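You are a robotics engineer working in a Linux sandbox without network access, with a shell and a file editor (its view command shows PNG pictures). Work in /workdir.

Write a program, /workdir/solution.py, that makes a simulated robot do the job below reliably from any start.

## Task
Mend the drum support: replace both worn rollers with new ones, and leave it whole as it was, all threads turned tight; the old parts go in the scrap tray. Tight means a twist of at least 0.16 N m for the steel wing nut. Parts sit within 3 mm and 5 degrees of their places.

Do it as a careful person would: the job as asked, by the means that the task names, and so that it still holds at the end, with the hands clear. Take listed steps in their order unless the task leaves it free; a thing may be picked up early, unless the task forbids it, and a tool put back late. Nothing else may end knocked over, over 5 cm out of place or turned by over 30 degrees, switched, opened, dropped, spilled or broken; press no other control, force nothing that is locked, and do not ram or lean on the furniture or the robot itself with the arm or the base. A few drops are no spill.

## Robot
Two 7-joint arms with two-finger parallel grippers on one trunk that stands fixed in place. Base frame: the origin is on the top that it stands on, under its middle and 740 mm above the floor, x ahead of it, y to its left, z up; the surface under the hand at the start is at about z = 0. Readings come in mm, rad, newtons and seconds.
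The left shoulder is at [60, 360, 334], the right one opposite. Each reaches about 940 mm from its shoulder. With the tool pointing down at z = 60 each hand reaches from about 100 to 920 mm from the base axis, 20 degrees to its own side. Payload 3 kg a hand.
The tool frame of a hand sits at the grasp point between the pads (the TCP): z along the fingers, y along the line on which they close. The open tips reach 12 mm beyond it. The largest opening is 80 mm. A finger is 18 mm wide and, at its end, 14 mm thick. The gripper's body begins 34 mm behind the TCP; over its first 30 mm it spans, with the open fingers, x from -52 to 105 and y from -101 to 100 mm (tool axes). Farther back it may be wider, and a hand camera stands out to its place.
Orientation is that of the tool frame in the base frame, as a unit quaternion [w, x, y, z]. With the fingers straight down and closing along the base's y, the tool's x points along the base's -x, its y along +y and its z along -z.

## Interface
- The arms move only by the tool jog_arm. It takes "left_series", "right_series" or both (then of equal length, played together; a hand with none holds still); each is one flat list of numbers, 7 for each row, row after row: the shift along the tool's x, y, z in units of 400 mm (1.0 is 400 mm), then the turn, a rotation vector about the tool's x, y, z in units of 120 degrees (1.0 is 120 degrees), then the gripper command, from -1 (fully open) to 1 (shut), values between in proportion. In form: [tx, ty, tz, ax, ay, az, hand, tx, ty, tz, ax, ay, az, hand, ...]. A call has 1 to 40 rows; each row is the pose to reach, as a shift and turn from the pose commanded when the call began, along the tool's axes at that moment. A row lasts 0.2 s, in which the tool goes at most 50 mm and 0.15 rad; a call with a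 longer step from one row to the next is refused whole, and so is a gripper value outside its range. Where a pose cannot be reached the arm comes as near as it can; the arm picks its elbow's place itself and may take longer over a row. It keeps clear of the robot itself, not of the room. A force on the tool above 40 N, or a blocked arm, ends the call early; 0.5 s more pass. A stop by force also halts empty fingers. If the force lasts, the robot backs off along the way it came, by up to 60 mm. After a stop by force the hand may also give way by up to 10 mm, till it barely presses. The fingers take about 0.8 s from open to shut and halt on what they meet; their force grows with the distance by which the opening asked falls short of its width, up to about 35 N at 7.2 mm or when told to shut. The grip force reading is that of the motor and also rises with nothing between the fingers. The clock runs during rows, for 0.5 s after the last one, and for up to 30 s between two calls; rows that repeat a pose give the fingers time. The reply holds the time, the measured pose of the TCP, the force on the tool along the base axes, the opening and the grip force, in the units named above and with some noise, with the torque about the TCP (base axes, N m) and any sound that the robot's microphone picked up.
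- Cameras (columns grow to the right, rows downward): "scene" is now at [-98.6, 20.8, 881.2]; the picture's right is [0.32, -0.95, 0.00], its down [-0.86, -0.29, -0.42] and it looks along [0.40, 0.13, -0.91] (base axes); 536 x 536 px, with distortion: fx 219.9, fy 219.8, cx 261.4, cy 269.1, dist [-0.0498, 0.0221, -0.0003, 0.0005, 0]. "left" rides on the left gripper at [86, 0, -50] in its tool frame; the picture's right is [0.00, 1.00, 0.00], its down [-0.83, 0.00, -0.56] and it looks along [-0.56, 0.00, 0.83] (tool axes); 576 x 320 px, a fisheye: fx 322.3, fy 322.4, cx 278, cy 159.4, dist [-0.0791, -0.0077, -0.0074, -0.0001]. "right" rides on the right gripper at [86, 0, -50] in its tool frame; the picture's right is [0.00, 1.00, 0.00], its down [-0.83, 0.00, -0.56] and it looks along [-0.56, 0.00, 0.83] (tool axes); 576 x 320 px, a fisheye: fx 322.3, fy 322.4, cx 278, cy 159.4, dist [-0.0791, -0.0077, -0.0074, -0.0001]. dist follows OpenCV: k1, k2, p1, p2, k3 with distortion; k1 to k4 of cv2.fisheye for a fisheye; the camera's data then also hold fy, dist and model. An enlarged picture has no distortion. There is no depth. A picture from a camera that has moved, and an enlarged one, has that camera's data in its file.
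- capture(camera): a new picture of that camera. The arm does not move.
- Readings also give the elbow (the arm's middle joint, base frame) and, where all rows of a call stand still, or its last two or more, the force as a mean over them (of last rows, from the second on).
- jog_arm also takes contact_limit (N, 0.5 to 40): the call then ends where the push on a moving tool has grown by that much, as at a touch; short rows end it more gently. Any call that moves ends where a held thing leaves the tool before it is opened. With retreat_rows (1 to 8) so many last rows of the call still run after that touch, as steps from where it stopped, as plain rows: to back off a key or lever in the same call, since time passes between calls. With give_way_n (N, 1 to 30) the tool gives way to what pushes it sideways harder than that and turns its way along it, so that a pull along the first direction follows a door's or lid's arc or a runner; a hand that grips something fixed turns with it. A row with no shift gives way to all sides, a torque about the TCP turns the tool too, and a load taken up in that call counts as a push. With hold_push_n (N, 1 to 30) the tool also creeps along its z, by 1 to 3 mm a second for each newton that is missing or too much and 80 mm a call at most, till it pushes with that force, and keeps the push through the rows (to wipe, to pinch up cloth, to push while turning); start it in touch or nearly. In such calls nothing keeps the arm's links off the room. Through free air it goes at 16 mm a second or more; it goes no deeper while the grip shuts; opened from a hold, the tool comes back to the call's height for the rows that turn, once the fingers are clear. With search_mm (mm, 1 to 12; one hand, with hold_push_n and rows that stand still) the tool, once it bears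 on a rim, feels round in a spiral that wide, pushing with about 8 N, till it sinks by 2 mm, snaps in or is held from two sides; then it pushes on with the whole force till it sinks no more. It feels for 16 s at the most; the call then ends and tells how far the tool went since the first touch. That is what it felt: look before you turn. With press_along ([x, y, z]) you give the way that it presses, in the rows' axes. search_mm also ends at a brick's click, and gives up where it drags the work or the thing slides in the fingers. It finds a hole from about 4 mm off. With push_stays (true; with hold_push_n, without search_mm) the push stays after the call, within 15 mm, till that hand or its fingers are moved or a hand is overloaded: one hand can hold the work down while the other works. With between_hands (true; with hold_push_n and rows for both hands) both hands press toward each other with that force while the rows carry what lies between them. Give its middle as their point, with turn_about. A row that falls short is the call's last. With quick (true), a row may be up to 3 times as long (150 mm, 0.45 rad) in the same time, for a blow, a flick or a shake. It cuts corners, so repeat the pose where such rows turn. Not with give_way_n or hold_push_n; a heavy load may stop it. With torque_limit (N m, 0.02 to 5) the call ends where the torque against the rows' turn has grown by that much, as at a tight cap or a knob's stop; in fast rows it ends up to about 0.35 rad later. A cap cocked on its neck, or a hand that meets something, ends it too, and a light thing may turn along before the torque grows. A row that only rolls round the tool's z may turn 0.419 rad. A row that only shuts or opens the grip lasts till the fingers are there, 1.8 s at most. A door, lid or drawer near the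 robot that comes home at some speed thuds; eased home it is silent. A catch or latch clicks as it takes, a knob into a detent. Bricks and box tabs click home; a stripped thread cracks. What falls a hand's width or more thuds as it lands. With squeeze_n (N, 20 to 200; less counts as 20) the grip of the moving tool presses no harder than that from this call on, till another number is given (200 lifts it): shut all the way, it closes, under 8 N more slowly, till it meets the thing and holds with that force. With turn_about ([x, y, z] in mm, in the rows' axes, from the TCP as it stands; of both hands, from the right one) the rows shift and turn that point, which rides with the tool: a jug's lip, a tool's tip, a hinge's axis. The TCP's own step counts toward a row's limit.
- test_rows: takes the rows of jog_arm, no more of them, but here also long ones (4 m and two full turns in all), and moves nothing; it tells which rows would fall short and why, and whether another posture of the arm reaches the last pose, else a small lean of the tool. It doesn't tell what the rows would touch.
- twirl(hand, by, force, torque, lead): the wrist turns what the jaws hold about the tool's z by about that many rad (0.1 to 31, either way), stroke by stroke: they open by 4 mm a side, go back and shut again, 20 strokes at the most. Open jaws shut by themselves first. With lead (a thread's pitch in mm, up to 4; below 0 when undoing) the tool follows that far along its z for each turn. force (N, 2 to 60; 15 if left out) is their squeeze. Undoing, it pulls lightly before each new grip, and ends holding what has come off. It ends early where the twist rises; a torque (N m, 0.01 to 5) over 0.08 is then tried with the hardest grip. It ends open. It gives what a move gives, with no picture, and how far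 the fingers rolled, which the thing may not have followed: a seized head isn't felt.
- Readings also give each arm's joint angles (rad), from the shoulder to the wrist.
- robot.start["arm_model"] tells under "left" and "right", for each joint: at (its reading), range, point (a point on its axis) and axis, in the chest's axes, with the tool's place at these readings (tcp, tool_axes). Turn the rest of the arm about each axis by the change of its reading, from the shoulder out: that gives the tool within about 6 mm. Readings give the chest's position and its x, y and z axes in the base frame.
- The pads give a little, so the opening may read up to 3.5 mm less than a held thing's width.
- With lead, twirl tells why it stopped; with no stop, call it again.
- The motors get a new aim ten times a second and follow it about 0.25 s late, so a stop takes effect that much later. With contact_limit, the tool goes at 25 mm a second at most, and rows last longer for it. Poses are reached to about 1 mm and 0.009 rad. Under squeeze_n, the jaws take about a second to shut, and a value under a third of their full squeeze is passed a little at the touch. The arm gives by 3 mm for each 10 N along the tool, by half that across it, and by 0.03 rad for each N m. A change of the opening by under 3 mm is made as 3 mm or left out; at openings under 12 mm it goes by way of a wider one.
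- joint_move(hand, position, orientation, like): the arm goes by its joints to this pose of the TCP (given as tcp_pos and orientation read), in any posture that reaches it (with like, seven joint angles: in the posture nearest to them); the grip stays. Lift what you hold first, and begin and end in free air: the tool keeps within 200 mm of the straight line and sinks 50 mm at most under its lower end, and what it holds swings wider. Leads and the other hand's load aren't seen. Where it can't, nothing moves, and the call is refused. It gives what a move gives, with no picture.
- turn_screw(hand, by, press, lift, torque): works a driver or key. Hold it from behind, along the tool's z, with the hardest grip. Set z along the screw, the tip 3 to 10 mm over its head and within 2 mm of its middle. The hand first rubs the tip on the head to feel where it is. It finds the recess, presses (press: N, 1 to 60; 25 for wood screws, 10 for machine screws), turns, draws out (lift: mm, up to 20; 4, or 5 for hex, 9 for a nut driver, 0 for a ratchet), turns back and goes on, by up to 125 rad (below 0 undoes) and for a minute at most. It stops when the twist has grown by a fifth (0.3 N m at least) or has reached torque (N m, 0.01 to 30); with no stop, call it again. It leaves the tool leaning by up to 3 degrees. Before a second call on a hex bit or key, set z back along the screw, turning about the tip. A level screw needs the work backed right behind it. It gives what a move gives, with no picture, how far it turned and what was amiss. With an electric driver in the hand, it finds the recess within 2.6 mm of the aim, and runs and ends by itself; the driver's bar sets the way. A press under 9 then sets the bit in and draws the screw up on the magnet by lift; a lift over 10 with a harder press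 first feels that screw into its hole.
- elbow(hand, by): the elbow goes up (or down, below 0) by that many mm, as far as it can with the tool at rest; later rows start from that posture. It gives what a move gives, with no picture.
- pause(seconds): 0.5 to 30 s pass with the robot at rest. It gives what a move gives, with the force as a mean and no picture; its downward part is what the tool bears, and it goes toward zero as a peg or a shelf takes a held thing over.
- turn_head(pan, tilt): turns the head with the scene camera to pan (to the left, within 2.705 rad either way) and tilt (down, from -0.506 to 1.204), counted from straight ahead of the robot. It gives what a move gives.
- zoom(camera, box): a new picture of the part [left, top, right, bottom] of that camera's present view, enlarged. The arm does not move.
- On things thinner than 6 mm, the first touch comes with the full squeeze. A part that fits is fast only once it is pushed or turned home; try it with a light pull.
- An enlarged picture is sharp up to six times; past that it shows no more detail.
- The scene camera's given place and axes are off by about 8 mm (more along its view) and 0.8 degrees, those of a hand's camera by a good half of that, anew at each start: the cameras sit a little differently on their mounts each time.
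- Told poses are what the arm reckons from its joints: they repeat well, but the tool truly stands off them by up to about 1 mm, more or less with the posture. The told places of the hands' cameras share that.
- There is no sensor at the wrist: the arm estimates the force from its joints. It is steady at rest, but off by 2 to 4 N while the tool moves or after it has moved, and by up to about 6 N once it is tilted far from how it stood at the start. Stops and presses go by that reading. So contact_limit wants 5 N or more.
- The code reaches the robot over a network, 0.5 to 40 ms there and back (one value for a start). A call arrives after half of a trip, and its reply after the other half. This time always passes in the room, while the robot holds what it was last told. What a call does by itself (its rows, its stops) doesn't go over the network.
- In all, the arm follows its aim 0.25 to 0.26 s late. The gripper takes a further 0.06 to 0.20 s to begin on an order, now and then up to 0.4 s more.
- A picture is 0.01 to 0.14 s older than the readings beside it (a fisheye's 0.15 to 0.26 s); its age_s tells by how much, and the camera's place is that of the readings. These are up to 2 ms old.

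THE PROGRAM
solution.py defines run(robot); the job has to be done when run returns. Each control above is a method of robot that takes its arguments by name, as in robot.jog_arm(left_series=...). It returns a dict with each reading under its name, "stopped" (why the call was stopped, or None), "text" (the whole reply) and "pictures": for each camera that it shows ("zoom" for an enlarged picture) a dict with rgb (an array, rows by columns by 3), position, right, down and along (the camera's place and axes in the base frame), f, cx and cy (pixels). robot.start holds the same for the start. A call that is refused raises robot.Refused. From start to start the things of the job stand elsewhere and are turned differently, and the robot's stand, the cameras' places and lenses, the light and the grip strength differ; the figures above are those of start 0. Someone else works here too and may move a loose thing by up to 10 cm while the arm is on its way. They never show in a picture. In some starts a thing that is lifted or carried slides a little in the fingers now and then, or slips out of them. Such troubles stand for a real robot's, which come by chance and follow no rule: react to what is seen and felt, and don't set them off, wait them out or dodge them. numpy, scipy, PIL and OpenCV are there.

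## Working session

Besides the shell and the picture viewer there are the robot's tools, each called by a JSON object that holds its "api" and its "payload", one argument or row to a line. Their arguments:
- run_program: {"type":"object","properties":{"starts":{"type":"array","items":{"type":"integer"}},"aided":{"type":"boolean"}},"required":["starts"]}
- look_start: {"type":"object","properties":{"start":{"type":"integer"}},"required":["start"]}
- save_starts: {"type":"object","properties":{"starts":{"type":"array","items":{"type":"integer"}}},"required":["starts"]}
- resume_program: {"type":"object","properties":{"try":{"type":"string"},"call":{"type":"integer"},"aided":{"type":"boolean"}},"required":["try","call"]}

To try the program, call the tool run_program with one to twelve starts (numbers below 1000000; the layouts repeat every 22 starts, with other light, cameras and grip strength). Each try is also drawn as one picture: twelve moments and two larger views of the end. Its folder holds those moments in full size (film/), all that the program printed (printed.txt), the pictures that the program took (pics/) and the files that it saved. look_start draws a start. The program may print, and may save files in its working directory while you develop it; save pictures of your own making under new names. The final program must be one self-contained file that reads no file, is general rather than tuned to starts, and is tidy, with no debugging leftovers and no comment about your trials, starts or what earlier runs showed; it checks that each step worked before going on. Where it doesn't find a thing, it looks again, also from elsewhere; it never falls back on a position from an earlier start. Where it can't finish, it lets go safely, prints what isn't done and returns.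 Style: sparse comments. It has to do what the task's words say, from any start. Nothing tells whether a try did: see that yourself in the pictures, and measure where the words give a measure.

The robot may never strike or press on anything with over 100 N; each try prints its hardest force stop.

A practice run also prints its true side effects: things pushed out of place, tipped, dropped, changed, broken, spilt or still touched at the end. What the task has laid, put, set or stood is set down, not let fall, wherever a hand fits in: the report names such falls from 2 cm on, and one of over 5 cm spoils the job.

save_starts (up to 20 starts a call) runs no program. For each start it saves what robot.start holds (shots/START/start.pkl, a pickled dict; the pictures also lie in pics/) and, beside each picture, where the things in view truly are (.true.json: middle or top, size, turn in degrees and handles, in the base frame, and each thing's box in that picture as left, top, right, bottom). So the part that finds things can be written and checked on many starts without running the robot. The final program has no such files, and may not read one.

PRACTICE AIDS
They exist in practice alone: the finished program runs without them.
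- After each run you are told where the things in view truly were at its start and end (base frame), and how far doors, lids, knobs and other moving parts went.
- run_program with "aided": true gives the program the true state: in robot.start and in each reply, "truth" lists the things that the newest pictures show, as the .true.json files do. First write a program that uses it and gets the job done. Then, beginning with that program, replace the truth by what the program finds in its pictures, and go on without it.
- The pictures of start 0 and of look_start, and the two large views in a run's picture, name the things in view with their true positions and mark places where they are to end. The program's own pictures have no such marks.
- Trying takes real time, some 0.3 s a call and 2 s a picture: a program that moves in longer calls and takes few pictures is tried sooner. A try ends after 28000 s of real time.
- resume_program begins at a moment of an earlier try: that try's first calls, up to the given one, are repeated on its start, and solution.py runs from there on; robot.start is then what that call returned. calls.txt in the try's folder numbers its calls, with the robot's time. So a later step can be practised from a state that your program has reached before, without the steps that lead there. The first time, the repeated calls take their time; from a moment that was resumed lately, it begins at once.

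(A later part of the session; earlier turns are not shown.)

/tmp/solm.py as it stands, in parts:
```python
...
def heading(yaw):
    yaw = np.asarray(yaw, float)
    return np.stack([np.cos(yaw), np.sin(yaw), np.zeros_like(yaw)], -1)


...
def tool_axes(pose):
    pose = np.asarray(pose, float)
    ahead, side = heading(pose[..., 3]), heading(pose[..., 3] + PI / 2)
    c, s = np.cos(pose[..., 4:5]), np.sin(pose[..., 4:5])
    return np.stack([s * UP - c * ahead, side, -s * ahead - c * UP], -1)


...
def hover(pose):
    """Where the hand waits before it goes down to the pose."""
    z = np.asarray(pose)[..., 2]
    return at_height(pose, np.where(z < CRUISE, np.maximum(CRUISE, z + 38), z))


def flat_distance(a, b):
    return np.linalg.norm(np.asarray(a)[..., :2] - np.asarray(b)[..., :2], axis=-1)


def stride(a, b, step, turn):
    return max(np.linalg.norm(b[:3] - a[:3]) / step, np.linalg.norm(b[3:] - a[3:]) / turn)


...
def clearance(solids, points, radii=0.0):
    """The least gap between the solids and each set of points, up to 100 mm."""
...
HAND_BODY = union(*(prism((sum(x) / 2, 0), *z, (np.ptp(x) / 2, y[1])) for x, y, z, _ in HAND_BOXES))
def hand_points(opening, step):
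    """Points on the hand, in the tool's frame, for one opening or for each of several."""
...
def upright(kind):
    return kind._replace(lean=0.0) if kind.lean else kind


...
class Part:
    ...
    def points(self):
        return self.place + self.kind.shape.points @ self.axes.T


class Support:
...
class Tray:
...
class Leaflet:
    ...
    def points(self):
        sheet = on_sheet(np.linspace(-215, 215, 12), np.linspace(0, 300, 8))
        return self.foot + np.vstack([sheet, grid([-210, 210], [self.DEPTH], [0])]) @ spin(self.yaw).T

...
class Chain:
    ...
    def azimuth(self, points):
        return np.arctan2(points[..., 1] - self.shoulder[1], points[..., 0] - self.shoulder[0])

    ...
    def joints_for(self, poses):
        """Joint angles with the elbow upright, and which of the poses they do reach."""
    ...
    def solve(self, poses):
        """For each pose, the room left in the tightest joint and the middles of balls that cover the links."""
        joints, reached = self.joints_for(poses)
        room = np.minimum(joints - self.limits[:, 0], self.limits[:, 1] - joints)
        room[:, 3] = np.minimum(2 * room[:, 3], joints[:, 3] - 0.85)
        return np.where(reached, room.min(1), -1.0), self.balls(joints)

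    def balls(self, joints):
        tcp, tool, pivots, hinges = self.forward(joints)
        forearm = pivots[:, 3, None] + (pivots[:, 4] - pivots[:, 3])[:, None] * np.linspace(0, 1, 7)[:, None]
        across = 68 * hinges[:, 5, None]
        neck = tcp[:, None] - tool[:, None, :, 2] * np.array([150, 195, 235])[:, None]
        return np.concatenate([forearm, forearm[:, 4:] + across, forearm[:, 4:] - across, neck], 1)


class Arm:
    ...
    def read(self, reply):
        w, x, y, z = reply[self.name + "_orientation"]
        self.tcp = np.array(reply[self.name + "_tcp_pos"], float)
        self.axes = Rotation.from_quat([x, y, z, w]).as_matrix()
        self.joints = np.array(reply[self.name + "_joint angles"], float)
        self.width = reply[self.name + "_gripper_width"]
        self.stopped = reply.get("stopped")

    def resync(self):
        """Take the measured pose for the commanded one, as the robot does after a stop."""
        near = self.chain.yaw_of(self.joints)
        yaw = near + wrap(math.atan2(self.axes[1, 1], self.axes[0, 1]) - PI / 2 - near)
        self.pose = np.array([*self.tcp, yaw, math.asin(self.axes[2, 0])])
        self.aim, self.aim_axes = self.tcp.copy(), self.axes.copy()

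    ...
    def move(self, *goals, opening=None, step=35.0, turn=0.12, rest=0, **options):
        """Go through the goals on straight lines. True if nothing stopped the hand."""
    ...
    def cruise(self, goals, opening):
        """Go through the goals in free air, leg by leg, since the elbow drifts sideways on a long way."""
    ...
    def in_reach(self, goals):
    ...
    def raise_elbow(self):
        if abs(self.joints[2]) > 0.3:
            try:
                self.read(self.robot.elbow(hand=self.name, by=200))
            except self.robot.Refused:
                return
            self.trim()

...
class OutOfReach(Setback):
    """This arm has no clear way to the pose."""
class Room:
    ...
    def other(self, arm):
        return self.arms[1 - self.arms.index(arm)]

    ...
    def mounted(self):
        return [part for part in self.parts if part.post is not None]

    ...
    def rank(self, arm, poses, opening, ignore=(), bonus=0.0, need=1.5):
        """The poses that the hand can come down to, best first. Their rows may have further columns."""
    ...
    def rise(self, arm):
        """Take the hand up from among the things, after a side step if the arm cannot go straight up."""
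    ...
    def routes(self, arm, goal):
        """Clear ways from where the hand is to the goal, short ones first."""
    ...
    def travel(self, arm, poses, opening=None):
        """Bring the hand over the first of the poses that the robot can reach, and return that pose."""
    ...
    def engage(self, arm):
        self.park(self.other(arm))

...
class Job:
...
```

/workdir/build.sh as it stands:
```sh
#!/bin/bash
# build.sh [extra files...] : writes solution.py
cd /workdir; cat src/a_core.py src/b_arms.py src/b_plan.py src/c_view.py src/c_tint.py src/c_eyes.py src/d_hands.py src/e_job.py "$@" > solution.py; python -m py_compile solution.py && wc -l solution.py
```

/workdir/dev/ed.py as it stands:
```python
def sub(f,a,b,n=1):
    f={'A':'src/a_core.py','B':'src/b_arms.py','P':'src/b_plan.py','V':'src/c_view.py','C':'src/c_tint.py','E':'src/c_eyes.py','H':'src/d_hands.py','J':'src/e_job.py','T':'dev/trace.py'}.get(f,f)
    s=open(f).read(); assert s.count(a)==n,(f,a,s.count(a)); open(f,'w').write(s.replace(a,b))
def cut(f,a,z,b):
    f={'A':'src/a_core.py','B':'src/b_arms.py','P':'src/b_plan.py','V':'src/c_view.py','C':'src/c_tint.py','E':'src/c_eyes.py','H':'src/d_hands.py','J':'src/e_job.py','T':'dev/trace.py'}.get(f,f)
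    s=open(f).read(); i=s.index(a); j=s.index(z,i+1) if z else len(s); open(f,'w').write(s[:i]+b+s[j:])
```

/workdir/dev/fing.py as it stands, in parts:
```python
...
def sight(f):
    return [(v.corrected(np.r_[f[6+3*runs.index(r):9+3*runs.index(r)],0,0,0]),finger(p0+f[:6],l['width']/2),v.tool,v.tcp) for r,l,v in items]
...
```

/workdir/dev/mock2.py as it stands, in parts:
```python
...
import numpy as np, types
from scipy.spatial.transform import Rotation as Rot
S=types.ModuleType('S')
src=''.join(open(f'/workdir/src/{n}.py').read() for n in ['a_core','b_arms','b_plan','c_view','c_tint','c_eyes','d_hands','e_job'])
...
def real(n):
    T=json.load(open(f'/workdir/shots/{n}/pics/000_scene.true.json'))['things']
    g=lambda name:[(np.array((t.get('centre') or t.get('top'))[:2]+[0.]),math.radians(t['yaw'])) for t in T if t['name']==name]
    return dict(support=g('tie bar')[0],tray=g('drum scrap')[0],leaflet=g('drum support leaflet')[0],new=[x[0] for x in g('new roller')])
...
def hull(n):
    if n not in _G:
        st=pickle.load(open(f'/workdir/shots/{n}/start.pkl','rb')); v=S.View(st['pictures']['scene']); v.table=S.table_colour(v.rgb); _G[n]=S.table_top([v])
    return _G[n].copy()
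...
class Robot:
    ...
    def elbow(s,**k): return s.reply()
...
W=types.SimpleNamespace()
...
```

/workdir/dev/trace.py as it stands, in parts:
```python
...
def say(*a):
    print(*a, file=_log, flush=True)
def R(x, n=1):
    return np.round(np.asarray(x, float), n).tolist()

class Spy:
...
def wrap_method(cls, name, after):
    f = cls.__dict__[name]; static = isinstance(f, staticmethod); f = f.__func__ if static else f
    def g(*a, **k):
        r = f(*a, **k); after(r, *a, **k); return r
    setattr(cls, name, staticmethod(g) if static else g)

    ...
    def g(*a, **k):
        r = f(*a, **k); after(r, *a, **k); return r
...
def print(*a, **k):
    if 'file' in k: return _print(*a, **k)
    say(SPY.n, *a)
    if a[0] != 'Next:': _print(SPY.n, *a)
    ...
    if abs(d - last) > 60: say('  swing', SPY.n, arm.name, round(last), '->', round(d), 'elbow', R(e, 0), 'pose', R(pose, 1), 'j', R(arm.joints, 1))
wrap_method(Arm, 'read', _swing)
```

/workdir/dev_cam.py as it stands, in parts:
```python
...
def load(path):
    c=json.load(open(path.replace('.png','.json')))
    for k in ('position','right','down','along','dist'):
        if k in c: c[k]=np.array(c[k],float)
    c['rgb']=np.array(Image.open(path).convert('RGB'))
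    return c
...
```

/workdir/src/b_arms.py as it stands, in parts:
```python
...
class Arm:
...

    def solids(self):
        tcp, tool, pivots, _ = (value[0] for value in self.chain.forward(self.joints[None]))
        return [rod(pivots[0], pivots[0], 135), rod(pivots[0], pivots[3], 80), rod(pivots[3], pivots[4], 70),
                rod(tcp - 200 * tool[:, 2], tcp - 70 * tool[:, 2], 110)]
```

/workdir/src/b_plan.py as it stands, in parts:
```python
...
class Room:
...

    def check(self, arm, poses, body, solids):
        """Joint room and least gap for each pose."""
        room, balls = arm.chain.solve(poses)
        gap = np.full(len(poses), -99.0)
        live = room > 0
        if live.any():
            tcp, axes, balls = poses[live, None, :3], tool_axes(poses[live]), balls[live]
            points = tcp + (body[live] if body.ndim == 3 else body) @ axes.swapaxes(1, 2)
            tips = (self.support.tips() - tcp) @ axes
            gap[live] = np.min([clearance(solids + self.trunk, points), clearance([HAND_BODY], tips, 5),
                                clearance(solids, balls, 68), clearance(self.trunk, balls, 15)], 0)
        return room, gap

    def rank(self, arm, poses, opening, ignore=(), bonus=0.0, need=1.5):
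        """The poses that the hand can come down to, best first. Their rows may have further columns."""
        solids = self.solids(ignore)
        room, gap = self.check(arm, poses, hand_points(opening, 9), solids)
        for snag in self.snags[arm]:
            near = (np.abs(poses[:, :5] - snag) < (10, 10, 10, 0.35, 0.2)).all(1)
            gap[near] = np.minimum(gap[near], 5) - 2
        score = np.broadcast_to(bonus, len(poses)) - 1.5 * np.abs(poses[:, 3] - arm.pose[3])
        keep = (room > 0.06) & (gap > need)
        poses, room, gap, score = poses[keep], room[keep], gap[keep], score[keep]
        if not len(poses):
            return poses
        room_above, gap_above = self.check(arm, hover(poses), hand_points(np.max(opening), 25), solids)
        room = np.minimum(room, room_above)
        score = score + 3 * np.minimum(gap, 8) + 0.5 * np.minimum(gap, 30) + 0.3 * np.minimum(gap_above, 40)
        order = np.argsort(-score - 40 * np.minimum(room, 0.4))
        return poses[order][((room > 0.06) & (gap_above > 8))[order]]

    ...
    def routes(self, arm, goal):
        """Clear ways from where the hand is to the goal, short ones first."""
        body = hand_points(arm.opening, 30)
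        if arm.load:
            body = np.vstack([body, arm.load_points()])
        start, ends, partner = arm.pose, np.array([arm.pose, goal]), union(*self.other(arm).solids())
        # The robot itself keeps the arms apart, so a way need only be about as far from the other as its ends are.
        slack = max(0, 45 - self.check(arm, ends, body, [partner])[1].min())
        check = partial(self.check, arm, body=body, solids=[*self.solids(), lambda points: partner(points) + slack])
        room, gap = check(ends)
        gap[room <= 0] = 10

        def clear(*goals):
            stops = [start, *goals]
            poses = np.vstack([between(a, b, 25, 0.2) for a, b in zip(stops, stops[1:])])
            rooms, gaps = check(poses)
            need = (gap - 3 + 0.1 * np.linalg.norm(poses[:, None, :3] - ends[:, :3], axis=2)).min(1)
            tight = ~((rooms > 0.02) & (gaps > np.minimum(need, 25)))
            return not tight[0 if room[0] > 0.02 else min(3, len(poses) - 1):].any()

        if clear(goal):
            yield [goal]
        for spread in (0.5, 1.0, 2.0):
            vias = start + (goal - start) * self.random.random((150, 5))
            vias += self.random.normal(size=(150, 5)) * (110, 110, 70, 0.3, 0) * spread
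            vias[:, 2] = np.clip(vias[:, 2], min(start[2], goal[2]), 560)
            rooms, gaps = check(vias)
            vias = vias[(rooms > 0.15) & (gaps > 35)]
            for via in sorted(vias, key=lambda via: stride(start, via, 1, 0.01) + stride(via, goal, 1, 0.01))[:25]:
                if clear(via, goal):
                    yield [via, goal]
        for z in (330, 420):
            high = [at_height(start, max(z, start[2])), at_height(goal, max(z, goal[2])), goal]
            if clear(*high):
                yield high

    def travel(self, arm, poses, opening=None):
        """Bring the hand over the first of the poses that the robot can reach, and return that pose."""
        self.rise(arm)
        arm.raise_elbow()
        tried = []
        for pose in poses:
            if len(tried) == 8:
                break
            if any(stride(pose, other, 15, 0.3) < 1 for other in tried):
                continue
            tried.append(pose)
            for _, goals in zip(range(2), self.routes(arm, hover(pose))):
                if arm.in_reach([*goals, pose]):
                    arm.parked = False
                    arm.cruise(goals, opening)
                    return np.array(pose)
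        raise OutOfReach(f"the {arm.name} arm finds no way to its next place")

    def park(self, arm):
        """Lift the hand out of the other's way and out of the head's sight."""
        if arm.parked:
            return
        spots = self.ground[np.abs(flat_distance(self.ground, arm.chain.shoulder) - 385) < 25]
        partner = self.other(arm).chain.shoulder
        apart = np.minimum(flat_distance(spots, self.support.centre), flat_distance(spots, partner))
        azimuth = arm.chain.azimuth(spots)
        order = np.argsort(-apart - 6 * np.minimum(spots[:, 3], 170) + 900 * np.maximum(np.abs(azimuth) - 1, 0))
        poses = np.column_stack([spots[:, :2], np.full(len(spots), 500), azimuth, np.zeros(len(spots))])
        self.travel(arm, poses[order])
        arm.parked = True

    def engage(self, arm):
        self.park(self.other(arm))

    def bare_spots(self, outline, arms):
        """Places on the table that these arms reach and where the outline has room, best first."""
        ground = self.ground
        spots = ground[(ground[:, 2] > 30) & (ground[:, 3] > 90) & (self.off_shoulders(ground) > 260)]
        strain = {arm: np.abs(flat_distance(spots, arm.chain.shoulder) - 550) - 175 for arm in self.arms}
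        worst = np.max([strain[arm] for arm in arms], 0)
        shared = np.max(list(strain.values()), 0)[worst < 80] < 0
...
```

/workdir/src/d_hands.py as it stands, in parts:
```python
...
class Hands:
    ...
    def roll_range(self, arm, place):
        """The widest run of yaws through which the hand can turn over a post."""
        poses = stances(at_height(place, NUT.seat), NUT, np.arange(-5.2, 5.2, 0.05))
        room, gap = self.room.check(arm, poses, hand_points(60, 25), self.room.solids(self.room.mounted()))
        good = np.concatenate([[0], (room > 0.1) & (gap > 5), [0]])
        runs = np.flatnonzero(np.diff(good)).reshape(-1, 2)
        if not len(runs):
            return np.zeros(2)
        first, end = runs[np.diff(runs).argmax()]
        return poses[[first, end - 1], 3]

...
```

```bash
cd /workdir; for r in runs/054_*; do echo $r $(grep -c swing $r/trace.txt) $(grep -c elbow $r/calls.txt) $(wc -l < $r/calls.txt); grep swing $r/trace.txt | awk '$6>120' | cut -c1-170 | head -20; done; python - <<'EOF'
import pickle,glob,numpy as np
J=[]
for f in glob.glob('shots/*/start.pkl'):
    d=pickle.load(open(f,'rb')); J.append([d['left_joint angles'],d['right_joint angles']])
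J=np.array(J); print(len(J)); print(np.round(np.percentile(J,[0,5,50,95,100],axis=0),2).transpose(1,0,2))
print(d['arm_model']['left']['range'])
EOF
```

```text
runs/054_start27 5 116 1263
  swing 597 left 22 -> 224 elbow [235.0, 498.0, 573.0] pose [424.7, 113.0, 134.6, -1.8, -0.3] j [-1.0, 0.7, 1.4, 2.6, -0.7, 0.5, -0.8]
runs/054_start29 26 163 1055
  swing 483 left 18 -> 261 elbow [-67.0, 157.0, 556.0] pose [358.6, 258.8, 160.0, -1.6, 0.5] j [2.5, 0.8, -1.7, 2.8, 0.5, 0.8, -1.5]
  swing 505 left 120 -> 228 elbow [-130.0, 230.0, 566.0] pose [314.0, 194.7, 200.0, -3.4, -0.0] j [2.9, 0.9, -2.1, 2.9, 0.9, 1.0, -3.5]
  swing 510 left 228 -> 383 elbow [-192.0, 171.0, 421.0] pose [287.3, 163.1, 199.9, -1.5, 0.0] j [2.7, 1.4, -1.9, 2.9, 1.2, 1.5, -1.6]
  swing 511 left 383 -> 307 elbow [-179.0, 210.0, 499.0] pose [287.7, 163.1, 200.3, -1.5, 0.0] j [2.9, 1.1, -2.0, 2.9, 1.1, 1.2, -1.5]
  swing 512 left 307 -> 413 elbow [-215.0, 191.0, 385.0] pose [260.3, 132.8, 199.7, 0.5, -0.0] j [2.8, 1.5, -1.9, 2.9, 1.3, 1.6, 0.5]
  swing 517 left 402 -> 336 elbow [-175.0, 177.0, 469.0] pose [300.5, 183.1, 200.2, -0.7, -0.0] j [2.7, 1.2, -1.9, 2.9, 1.1, 1.3, -0.9]
  swing 518 left 336 -> 270 elbow [-158.0, 217.0, 530.0] pose [300.7, 183.1, 200.2, -0.7, -0.0] j [2.8, 1.0, -2.0, 2.9, 1.0, 1.1, -0.8]
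  swing 520 left 260 -> 171 elbow [-87.0, 246.0, 602.0] pose [340.5, 233.0, 200.0, -1.9, 0.0] j [2.8, 0.7, -2.3, 2.9, 0.7, 0.9, -2.0]
  swing 529 left 145 -> 266 elbow [-99.0, 177.0, 553.0] pose [317.8, 169.6, 134.8, -0.7, 0.0] j [2.6, 0.8, -1.7, 2.9, 1.2, 0.9, -0.9]
  swing 530 left 266 -> 146 elbow [-28.0, 249.0, 628.0] pose [317.5, 169.7, 134.5, -0.7, 0.0] j [2.8, 0.5, -2.0, 2.9, 0.9, 0.6, -0.6]
  swing 531 left 146 -> 273 elbow [-104.0, 175.0, 547.0] pose [317.6, 169.3, 135.4, 0.9, 0.0] j [2.6, 0.9, -1.7, 2.9, 1.2, 0.9, 0.7]
  swing 532 left 273 -> 148 elbow [-30.0, 248.0, 627.0] pose [317.3, 169.8, 135.1, 0.9, 0.0] j [2.8, 0.5, -2.0, 2.9, 0.9, 0.6, 0.9]
  swing 542 left 136 -> 202 elbow [-69.0, 217.0, 598.0] pose [309.0, 152.9, 134.8, -1.3, 0.0] j [2.7, 0.6, -1.8, 2.9, 1.0, 0.7, -1.3]
runs/054_start36 28 124 991
  swing 541 left 2 -> 133 elbow [-134.0, 363.0, 597.0] pose [275.2, 160.4, 256.0, -2.9, 0.0] j [0.2, -0.8, 0.6, 2.9, 0.5, 1.0, -2.5]
  swing 548 right 0 -> 144 elbow [268.0, -144.0, 463.0] pose [314.4, 181.5, 133.1, 1.9, 0.7] j [0.6, 1.0, 1.0, 1.5, -1.0, 1.8, -0.2]
  swing 572 left 28 -> 129 elbow [-132.0, 366.0, 598.0] pose [274.8, 159.0, 256.8, 0.4, -0.0] j [0.3, -0.8, 0.5, 2.9, 0.5, 1.0, 0.8]
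runs/054_start37 21 186 1253
  swing 525 left 32 -> 131 elbow [206.0, 290.0, 618.0] pose [185.6, -93.3, 135.4, -2.0, -0.3] j [-0.0, 0.4, 1.2, 2.6, -0.4, 0.1, -0.5]
  swing 569 left 41 -> 216 elbow [291.0, 139.0, 402.0] pose [183.3, -101.4, 15.3, -1.7, 0.8] j [0.5, 1.2, 1.0, 1.7, -1.0, 1.8, 0.3]
  swing 577 left 51 -> 155 elbow [249.0, 121.0, 453.0] pose [183.0, -101.8, 16.6, -1.7, 0.8] j [0.7, 1.0, 0.8, 1.8, -0.8, 1.6, 0.2]
  swing 584 left 38 -> 178 elbow [266.0, 128.0, 435.0] pose [183.4, -101.6, 15.5, -1.7, 0.8] j [0.6, 1.1, 0.9, 1.7, -0.9, 1.7, 0.2]
  swing 593 left 28 -> 196 elbow [279.0, 134.0, 420.0] pose [183.4, -101.4, 15.5, -1.7, 0.8] j [0.6, 1.1, 1.0, 1.7, -0.9, 1.7, 0.3]
  swing 601 left 55 -> 162 elbow [254.0, 124.0, 448.0] pose [183.6, -100.9, 17.5, -1.7, 0.8] j [0.7, 1.0, 0.8, 1.8, -0.8, 1.6, 0.2]
  swing 893 left 51 -> 144 elbow [-78.0, 515.0, 586.0] pose [362.3, 328.4, 343.6, -2.3, -0.0] j [0.7, -0.9, -0.5, 2.7, -0.4, 1.3, -1.9]
runs/054_start39 9 115 1000
  swing 602 right 98 -> 186 elbow [258.0, -162.0, 501.0] pose [133.7, 224.9, 62.3, -1.1, 0.7] j [0.5, 0.9, 1.0, 2.2, 1.0, -0.2, 1.2]
runs/054_start43 5 100 866
102
[[[-0.62 -1.17 -0.57  1.47 -0.47  0.95 -0.61]
  [-0.55 -0.89 -0.38  1.78 -0.33  0.96 -0.55]
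  [-0.34 -0.47  0.    2.5  -0.    1.12 -0.34]
  [ 0.62  0.21  0.07  2.84  0.02  1.29  0.72]
  [ 0.74  0.48  0.16  2.87  0.06  1.43  0.8 ]]

 [[-0.48 -1.09 -0.31  1.35 -0.28  0.96 -0.47]
  [-0.29 -0.55 -0.02  1.45 -0.04  1.02 -0.3 ]
  [ 0.62  0.28  0.08  1.7  -0.02  1.18  0.71]
  [ 0.7   0.47  0.11  2.67 -0.    1.3   0.78]
  [ 0.74  0.51  0.14  2.84  0.01  1.4   0.83]]]
[[-2.86234, 2.86234], [-1.72788, 1.72788], [-2.86234, 2.86234], [0.10472, 3.03687], [-2.86234, 2.86234], [-0.57596, 3.12414], [-3.64774, 2.07694]]
```

```bash
cd /workdir; cp -r src src_v5; PYTHONPATH=dev python - <<'EOF'
from ed import *
sub('A',"from scipy.spatial.transform import Rotation\n","from scipy.spatial import ConvexHull\nfrom scipy.spatial.transform import Rotation\n")
sub('P','''    def check(self, arm, poses, body, solids):
        """Joint room and least gap for each pose."""
''','''    def walls(self):
        """Walls may stand close behind any edge of the table."""
        edges = ConvexHull(self.ground[:, :2]).equations
        return lambda points: 50 - (points[..., :2] @ edges[:, :2].T + edges[:, 2]).max(-1)

    def check(self, arm, poses, body, solids):
        """Joint room and least gap for each pose. The elbow has only so much space behind its shoulder."""
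''')
sub('P','''            gap[live] = np.min([clearance(solids + self.trunk, points), clearance([HAND_BODY], tips, 5),
                                clearance(solids, balls, 68), clearance(self.trunk, balls, 15)], 0)
''','''            forward = ((balls[:, 0] - arm.chain.shoulder) * heading(arm.chain.azimuth(balls[:, 6]))).sum(1)
            gap[live] = np.min([clearance([*solids, *self.trunk, self.walls()], points), clearance(solids, balls, 68),
                                clearance([HAND_BODY], tips, 5), clearance(self.trunk, balls, 15), forward + 175], 0)
''')
cut('P','    def travel(self, arm, poses, opening=None):','    def engage(','''    def travel(self, arm, poses, opening=None):
        """Bring the hand over the first of the poses that the robot can reach, and return that pose."""
        self.rise(arm)
        arm.raise_elbow()
        if abs(arm.joints[2]) > 1.9 and len(poses):
            with suppress(OutOfReach):
                self.unwind(arm)
        return self.reach(arm, poses, opening)

    def reach(self, arm, poses, opening=None):
        tried = []
        for pose in poses:
            if len(tried) == 8:
                break
            if any(stride(pose, other, 15, 0.3) < 1 for other in tried):
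                continue
            tried.append(pose)
            for _, goals in zip(range(2), self.routes(arm, hover(pose))):
                if arm.in_reach([*goals, pose]):
                    arm.parked = False
                    arm.cruise(goals, opening)
                    return np.array(pose)
        raise OutOfReach(f"the {arm.name} arm finds no way to its next place")

    def perches(self, arm, distance, z):
        """Poses at that distance from the shoulder and that height, and how far each is from the table's edge."""
        spots = self.ground[np.abs(flat_distance(self.ground, arm.chain.shoulder) - distance) < 25]
        poses = np.column_stack([spots[:, :2], np.full(len(spots), z), arm.chain.azimuth(spots), np.zeros(len(spots))])
        return poses, spots[:, 3]

    def unwind(self, arm):
        """Turn back a shoulder that has wound round, high up and where the upper arm stands upright."""
        poses, inside = self.perches(arm, 550, 400)
        self.reach(arm, poses[np.argsort(flat_distance(poses, arm.pose) - 4 * np.minimum(inside, 280))])
        arm.straighten()

    def park(self, arm):
        """Lift the hand out of the other's way and out of the head's sight."""
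        if arm.parked:
            return
        poses, inside = self.perches(arm, 385, 500)
        partner = self.other(arm).chain.shoulder
        apart = np.minimum(flat_distance(poses, self.support.centre), flat_distance(poses, partner))
        order = np.argsort(-apart - 6 * np.minimum(inside, 170) + 900 * np.maximum(np.abs(poses[:, 3]) - 1, 0))
        self.travel(arm, poses[order])
        arm.parked = True

''')
sub('B','''    def solids(self):
        tcp, tool''','''    def straighten(self):
        """Keep the pose, but take the posture with the elbow upright and the shoulder facing the hand."""
        x, y, z, w = Rotation.from_matrix(self.axes).as_quat().tolist()
        like = self.chain.joints_for(self.pose[None])[0][0].tolist()
        with suppress(self.robot.Refused):
            self.read(self.robot.joint_move(hand=self.name, position=self.tcp.tolist(), orientation=[w, x, y, z],
                                            like=like))
            self.resync()

    def solids(self):
        tcp, tool''')
sub('T','''wrap_method(Arm, 'read', _swing)''','''wrap_method(Arm, 'read', _swing)
wrap_method(Room, 'unwind', lambda r, s, arm: say('  UNWIND', SPY.n, arm.name, R(arm.pose, 1), R(arm.joints, 1)))''')
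EOF
cat > dev/p23.py <<'EOF'
import sys; sys.path.insert(0,'/workdir/dev')
from mock2 import *
r=Robot(0); a=S.Arm(r,'right')
for d,z in((360,500),(385,500),(410,500),(550,400),(500,135),(260,135),(300,200),(300,300),(330,300),(300,135),(280,60)):
    p=np.array([[60+d,-360,z,0,0.]]); q,ok=a.chain.joints_for(p); print(d,z,ok,np.round(q,2),np.round(a.chain.balls(q)[0,0]-a.chain.shoulder),a.chain.solve(p)[0])
EOF
python dev/p23.py; time python dev/mock2.py 0 22
```

```text
360 500 [ True] [[-0.   -0.61  0.    2.23  0.    1.53 -0.  ]] [-115.    0.  306.] [1.11291132]
385 500 [ True] [[-0.   -0.54  0.    2.17  0.    1.51 -0.  ]] [-91.   0. 314.] [1.18944274]
410 500 [ True] [[-0.   -0.46  0.    2.11  0.    1.5  -0.  ]] [-67.   0. 320.] [1.25858345]
550 400 [ True] [[-0.   -0.03  0.    1.93  0.    1.24 -0.  ]] [ 72.  -0. 319.] [1.08231329]
500 135 [ True] [[-0.    0.2   0.    2.4   0.    0.54 -0.  ]] [143.  -0. 294.] [1.12014954]
260 135 [ True] [[-0.   -0.46  0.    3.16  0.    0.44 -0.  ]] [-67.   0. 320.] [-0.24828732]
300 200 [ True] [[-0.   -0.57  0.    3.    0.    0.71 -0.  ]] [-101.    0.  311.] [0.07140043]
300 300 [ True] [[-0.   -0.79  0.    2.85  0.    1.08 -0.  ]] [-165.    0.  282.] [0.37516804]
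330 300 [ True] [[-0.   -0.66  0.    2.77  0.    1.03 -0.  ]] [-130.    0.  300.] [0.52388481]
300 135 [ True] [[-0.   -0.31  0.    3.04  0.    0.42 -0.  ]] [-19.   0. 326.] [-0.0039609]
280 60 [ True] [[-0.    0.04  0.    3.07  0.    0.04 -0.  ]] [ 94.  -0. 313.] [-0.05738716]
0 base 0 OK calls 461 18s left  
1 base 1 OK calls 463 12s left  
2 base 2 OK calls 458 18s left  
3 base 3 OK calls 462 13s left  
4 base 4 OK calls 458 18s left  
5 base 5 OK calls 462 15s left  
6 base 6 OK calls 456 13s left  
7 base 7 OK calls 457 12s left  
8 base 8 OK calls 457 19s left  
9 base 9 OK calls 459 21s left  
10 base 10 OK calls 456 15s left  
11 base 11 OK calls 455 18s left  
12 base 12 OK calls 475 11s right  
13 base 13 OK calls 455 13s left  
14 base 14 OK calls 476 16s right  
15 base 15 OK calls 462 20s left  
16 base 16 OK calls 459 18s left  
17 base 17 OK calls 464 15s left  
18 base 18 OK calls 467 21s left  
19 base 19 OK calls 459 13s left  
20 base 20 OK calls 464 21s left  
21 base 21 OK calls 465 13s right  
real	3m7.080s
user	5m37.119s
sys	0m18.242s
```

```bash
cd /workdir; PYTHONPATH=dev python - <<'EOF'
from ed import *
cut('P','    def check(self, arm, poses, body, solids):','    def rank(','''    def check(self, arm, poses, body, solids):
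        """For each pose: the joint room, and the gaps to the solids, to the walls and behind the elbow."""
        room, balls = arm.chain.solve(poses)
        gaps = np.full((len(poses), 3), -99.0)
        live = room > 0
        if live.any():
            tcp, axes, balls = poses[live, None, :3], tool_axes(poses[live]), balls[live]
            points = tcp + (body[live] if body.ndim == 3 else body) @ axes.swapaxes(1, 2)
            tips = (self.support.tips() - tcp) @ axes
            gaps[live, 0] = np.min([clearance(solids + self.trunk, points), clearance([HAND_BODY], tips, 5),
                                    clearance(solids, balls, 68), clearance(self.trunk, balls, 15)], 0)
            gaps[live, 1] = clearance([self.walls()], points)
            gaps[live, 2] = 175 + ((balls[:, 0] - arm.chain.shoulder) * heading(arm.chain.azimuth(balls[:, 6]))).sum(1)
        return room, gaps

''')
sub('P','''        room, gap = self.check(arm, poses, hand_points(opening, 9), solids)
''','''        room, gaps = self.check(arm, poses, hand_points(opening, 9), solids)
        gap = gaps.min(1)
''')
sub('P','''        room_above, gap_above = self.check(arm, hover(poses), hand_points(np.max(opening), 25), solids)
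        room = np.minimum(room, room_above)
''','''        room_above, gaps = self.check(arm, hover(poses), hand_points(np.max(opening), 25), solids)
        room, gap_above = np.minimum(room, room_above), gaps.min(1)
''')
sub('P','self.check(arm, ends, body, [partner])[1].min())','self.check(arm, ends, body, [partner])[1][:, 0].min())')
sub('P','''        room, gap = check(ends)
        gap[room <= 0] = 10
''','''        room, end_gaps = check(ends)
        end_gaps[room <= 0] = 10, -100, -100
''')
sub('P','''            need = (gap - 3 + 0.1 * np.linalg.norm(poses[:, None, :3] - ends[:, :3], axis=2)).min(1)
            tight = ~((rooms > 0.02) & (gaps > np.minimum(need, 25)))
''','''            need = (end_gaps - 3 + np.linalg.norm(poses[:, None, :3] - ends[:, :3], axis=2)[..., None] * (0.1, 0.2, 0.3))
            tight = ~((rooms > 0.02) & (gaps > np.minimum(need.min(1), 25)).all(1))
''')
sub('P','vias = vias[(rooms > 0.15) & (gaps > 35)]','vias = vias[(rooms > 0.15) & (gaps.min(1) > 35)]')
sub('H','''        room, gap = self.room.check(arm, poses, hand_points(60, 25), self.room.solids(self.room.mounted()))
        good = np.concatenate([[0], (room > 0.1) & (gap > 5), [0]])''','''        room, gaps = self.room.check(arm, poses, hand_points(60, 25), self.room.solids(self.room.mounted()))
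        good = np.concatenate([[0], (room > 0.1) & (gaps.min(1) > 5), [0]])''')
sub('P','''            need = (end_gaps - 3 + np.linalg.norm(poses[:, None, :3] - ends[:, :3], axis=2)[..., None] * (0.1, 0.2, 0.3))
            tight = ~((rooms > 0.02) & (gaps > np.minimum(need.min(1), 25)).all(1))
''','''            from_ends = np.linalg.norm(poses[:, None, :3] - ends[:, :3], axis=2, keepdims=True)
            need = (end_gaps - 3 + from_ends * (0.1, 0.2, 0.2)).min(1)
            tight = ~((rooms > 0.02) & (gaps > np.minimum(need, 25)).all(1))
''')
EOF
grep -n "\.check(" src/*.py dev/p2*.py dev/corners.py
cat > dev/p24.py <<'EOF'
"""First parks from all saved starts."""
import sys; sys.path.insert(0,'/workdir/dev')
from mock2 import *
import glob
def go(n):
    W.robot=Robot(n); W.drops=W.most=0; W.rng=None
    L=real(n); c,y=L['leaflet']; job=S.Job(W.robot); r=job.room
    r.ground,r.support,r.tray,r.leaflet=hull(n),S.Support(*L['support']),S.Tray(*L['tray']),S.Leaflet(c-96.5*S.heading(y+np.pi/2),y)
    out=[]
    for a in r.arms:
        p0=a.pose.copy(); g=r.check(a,p0[None],S.hand_points(80,30),r.solids()); ways=[]
        cr=a.cruise; a.cruise=lambda goals,o:(ways.append(goals),cr(goals,o))
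        try: r.park(a); res=len(ways[0])
        except S.Trouble as e: res='FAIL'
        if res!=1 or g[1].min()<0: out.append((a.name,res,np.round(p0[:3]).tolist(),np.round(g[0],2).tolist(),np.round(g[1][0]).tolist(),np.round(ways[0] if ways else 0,0).tolist()))
    return n,out
if __name__=='__main__':
    import multiprocessing as mp
    with mp.Pool(2) as P:
        for n,o in P.imap(go,sorted(int(d.split('/')[1]) for d in glob.glob('shots/*'))):
            if o: print(n,n%22,o)
EOF
python dev/p24.py
```

```text
src/b_plan.py:67:        room, gaps = self.check(arm, poses, hand_points(opening, 9), solids)
src/b_plan.py:77:        room_above, gaps = self.check(arm, hover(poses), hand_points(np.max(opening), 25), solids)
src/b_plan.py:119:        slack = max(0, 45 - self.check(arm, ends, body, [partner])[1][:, 0].min())
src/d_hands.py:311:        room, gaps = self.room.check(arm, poses, hand_points(60, 25), self.room.solids(self.room.mounted()))
dev/p20.py:15:            r,g=room.check(arm,rows,S.hand_points(rows[:,5],9),room.solids())
5 5 [('left', 1, [315.0, 487.0, 360.0], [0.57], [100.0, 67.0, -19.0], [[440.0, 512.0, 500.0, 0.0, 0.0]])]
8 8 [('right', 1, [591.0, -6.0, 286.0], [0.92], [-1.0, 100.0, 350.0], [[392.0, -208.0, 500.0, 0.0, 0.0]])]
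19 19 [('left', 1, [342.0, 471.0, 372.0], [0.71], [100.0, 100.0, -1.0], [[408.0, 576.0, 500.0, 1.0, 0.0]])]
21 21 [('right', 1, [317.0, -483.0, 357.0], [0.55], [100.0, 87.0, -20.0], [[424.0, -544.0, 500.0, -0.0, 0.0]])]
34 12 [('right', 1, [300.0, -427.0, 346.0], [0.36], [66.0, 100.0, -56.0], [[424.0, -544.0, 500.0, -0.0, 0.0]])]
213 15 [('left', 1, [283.0, 438.0, 348.0], [0.33], [55.0, 94.0, -70.0], [[424.0, 544.0, 500.0, 0.0, 0.0]])]
240 20 [('right', 1, [624.0, 47.0, 285.0], [0.64], [-2.0, 100.0, 398.0], [[408.0, -224.0, 500.0, 0.0, 0.0]])]
241 21 [('right', 1, [300.0, -433.0, 357.0], [0.43], [68.0, 100.0, -54.0], [[408.0, -560.0, 500.0, -1.0, 0.0]])]
248 6 [('left', 1, [301.0, 465.0, 330.0], [0.34], [85.0, 85.0, -40.0], [[424.0, 528.0, 500.0, 0.0, 0.0]])]
252 10 [('left', 1, [287.0, 445.0, 339.0], [0.3], [62.0, 100.0, -62.0], [[424.0, 544.0, 500.0, 0.0, 0.0]])]
258 16 [('left', 1, [309.0, 468.0, 315.0], [0.31], [93.0, 100.0, -28.0], [[408.0, 560.0, 500.0, 1.0, 0.0]])]
```

```bash
cd /workdir; cat > dev/flip.py <<'EOF'

# ================================================================ practice: wind the shoulder round on purpose
_cruise, _flips = Arm.cruise, []
def _flipping(self, goals, opening):
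    _cruise(self, goals, opening)
    j = self.joints
    if abs(j[1]) < 0.1 and abs(j[2]) < 0.3 and len(_flips) < 3 and self.pose[2] < 390 and SPY.n > 60 + 150 * len(_flips):
        s = -np.sign(j[0]) or 1
        like = j + (s * 2.7, -2 * j[1], -s * 2.7, 0, 0, 0, 0)
        x, y, z, w = Rotation.from_matrix(self.axes).as_quat().tolist()
        keep = self.pose
        try:
            r = self.robot.joint_move(hand=self.name, position=self.tcp.tolist(), orientation=[w, x, y, z], like=like.tolist())
        except self.robot.Refused:
            return
        self.read(r); self.resync(); _flips.append(1)
        say('  FLIP', SPY.n, self.name, R(j, 1), R(self.joints, 1), R(keep, 1), R(self.pose, 1), r['text'][:200].replace('\n', ' '))
        self.move(keep, rest=2)
Arm.cruise = _flipping
EOF
./build.sh dev/trace.py dev/corners.py dev/flip.py
```

```text
2464 solution.py
```

{"api": "run_program", "payload": {
  "starts": [39,36,29],
  "aided": true
}}

```text
start 39: the program ran to its end; ended at 1212 s after 687 calls; force stops 0; side effects: none; picture: runs/056_start39/film.png
truly, at the start (base frame, mm): new roller middle [224.0, 232.0, 15.0], turned -91.0 degrees; spacer sleeve middle [407.0, 244.0, 67.0], turned -135.0 degrees; new roller middle [238.0, 18.0, 15.0], turned -45.0 degrees; spacer sleeve middle [279.0, 117.0, 67.0], turned -135.0 degrees; tie bar middle [343.0, 180.0, 86.0], turned -135.0 degrees; idler pulley middle [375.0, 148.0, 37.0], turned -135.0 degrees; steel wing nut middle [407.0, 244.0, 92.0], turned -135.0 degrees; steel wing nut middle [279.0, 117.0, 92.0], turned -135.0 degrees; pulley clip middle [375.0, 148.0, 52.0], turned -135.0 degrees; worn roller middle [407.0, 244.0, 43.0], turned -135.0 degrees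; worn roller middle [279.0, 117.0, 43.0], turned -135.0 degrees; drum scrap top [652.0, 353.0, 4.0], turned -151.0 degrees; drum support leaflet middle [519.0, -9.0, 133.0], turned -135.0 degrees; scrap tray middle [652.0, 353.0, 18.0], turned -151.0 degrees
truly, at the end (base frame, mm): new roller middle [279.0, 117.0, 43.0], turned -93.0 degrees; spacer sleeve middle [638.0, 202.0, 9.0], turned -69.0 degrees; new roller middle [407.0, 244.0, 43.0], turned -42.0 degrees; spacer sleeve middle [711.0, 286.0, 9.0], turned -159.0 degrees; tie bar middle [409.0, 497.0, 10.0], turned -135.0 degrees; idler pulley middle [375.0, 148.0, 37.0], turned -135.0 degrees; steel wing nut middle [294.0, 288.0, 11.0], turned -81.0 degrees; steel wing nut middle [441.0, 384.0, 11.0], turned 147.0 degrees; pulley clip middle [375.0, 148.0, 52.0], turned -135.0 degrees; worn roller middle [622.0, 333.0, 19.0], turned 123.0 degrees; worn roller middle [681.0, 368.0, 19.0], turned -60.0 degrees; drum scrap top [653.0, 353.0, 4.0], turned -151.0 degrees
122 Setback: the wing nut slipped out of the left hand
159 Setback: the wing nut slipped out of the left hand
200 Setback: the wing nut slipped out of the left hand
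306 Setback: cornered
402 Setback: cornered
447 Setback: cornered
488 Setback: cornered
653 Setback: the jaws missed the sleeve
681 Stopped: no hand can get at the sleeve.
681 Not done: fit the sleeve; fit the sleeve; fit the tie bar; fit the wing nut; fit the wing nut; check the work

start 36: the program ran to its end; ended at 1707 s after 1009 calls; force stops 0; side effects: none; picture: runs/056_start36/film.png
truly, at the start (base frame, mm): new roller middle [173.0, 204.0, 15.0], turned -4.0 degrees; new roller middle [405.0, -191.0, 15.0], turned 85.0 degrees; tie bar middle [315.0, 270.0, 86.0], turned -90.0 degrees; idler pulley middle [360.0, 270.0, 37.0], turned -90.0 degrees; steel wing nut middle [315.0, 360.0, 92.0], turned -90.0 degrees; steel wing nut middle [315.0, 180.0, 92.0], turned -90.0 degrees; pulley clip middle [360.0, 270.0, 52.0], turned -90.0 degrees; worn roller middle [315.0, 360.0, 43.0], turned -90.0 degrees; worn roller middle [315.0, 180.0, 43.0], turned -90.0 degrees; drum scrap top [437.0, 561.0, 4.0], turned -81.0 degrees; scrap tray middle [437.0, 561.0, 18.0], turned -81.0 degrees; drum support leaflet middle [609.0, 195.0, 133.0], turned -97.0 degrees
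truly, at the end (base frame, mm): new roller middle [315.0, 361.0, 43.0], turned 19.0 degrees; spacer sleeve middle [315.0, 360.0, 67.0], turned -107.0 degrees; new roller middle [316.0, 180.0, 43.0], turned -111.0 degrees; tie bar middle [316.0, 269.0, 86.0], turned -90.0 degrees; idler pulley middle [360.0, 270.0, 37.0], turned -90.0 degrees; steel wing nut middle [315.0, 360.0, 92.0], turned 89.0 degrees; steel wing nut middle [315.0, 180.0, 92.0], turned -92.0 degrees; pulley clip middle [360.0, 270.0, 52.0], turned -90.0 degrees; worn roller middle [441.0, 525.0, 19.0], turned -30.0 degrees; worn roller middle [433.0, 590.0, 19.0], turned -5.0 degrees; drum scrap top [437.0, 561.0, 4.0], turned -81.0 degrees
146 Setback: cornered
239 Setback: cornered
384 Setback: cornered
430 Setback: cornered
489 Setback: the worn roller is slipping out of the right hand
530 Setback: cornered
1007 The drum support is mended.

start 29: the program ran to its end; ended at 1873 s after 1127 calls; force stops 0; side effects: none; picture: runs/056_start29/film.png
truly, at the start (base frame, mm): new roller middle [185.0, -38.0, 15.0], turned -175.0 degrees; spacer sleeve middle [407.0, 244.0, 67.0], turned -135.0 degrees; new roller middle [133.0, 59.0, 15.0], turned 107.0 degrees; spacer sleeve middle [279.0, 117.0, 67.0], turned -135.0 degrees; tie bar middle [343.0, 180.0, 86.0], turned -135.0 degrees; idler pulley middle [375.0, 148.0, 37.0], turned -135.0 degrees; steel wing nut middle [407.0, 244.0, 92.0], turned -135.0 degrees; steel wing nut middle [279.0, 117.0, 92.0], turned -135.0 degrees; pulley clip middle [375.0, 148.0, 52.0], turned -135.0 degrees; worn roller middle [407.0, 244.0, 43.0], turned -135.0 degrees; worn roller middle [279.0, 117.0, 43.0], turned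 -135.0 degrees; drum scrap top [595.0, 331.0, 4.0], turned -133.0 degrees; drum support leaflet middle [601.0, 19.0, 133.0], turned -123.0 degrees; scrap tray middle [595.0, 331.0, 18.0], turned -133.0 degrees
truly, at the end (base frame, mm): new roller middle [407.0, 244.0, 43.0], turned -176.0 degrees; spacer sleeve middle [406.0, 244.0, 67.0], turned 109.0 degrees; new roller middle [280.0, 117.0, 43.0], turned 106.0 degrees; spacer sleeve middle [279.0, 117.0, 67.0], turned -150.0 degrees; tie bar middle [343.0, 180.0, 86.0], turned -135.0 degrees; idler pulley middle [375.0, 148.0, 37.0], turned -135.0 degrees; steel wing nut middle [407.0, 244.0, 92.0], turned 44.0 degrees; steel wing nut middle [279.0, 117.0, 92.0], turned -137.0 degrees; pulley clip middle [375.0, 148.0, 52.0], turned -138.0 degrees; worn roller middle [573.0, 305.0, 19.0], turned -109.0 degrees; worn roller middle [617.0, 352.0, 19.0], turned -82.0 degrees; drum scrap top [596.0, 331.0, 4.0], turned -133.0 degrees
127 Setback: cornered
228 Setback: cornered
278 Setback: cornered
370 Setback: cornered
411 Setback: cornered
698 Setback: the tie bar slipped out of the left hand
859 Setback: the tie bar slipped out of the left hand
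1124 The drum support is mended.
```

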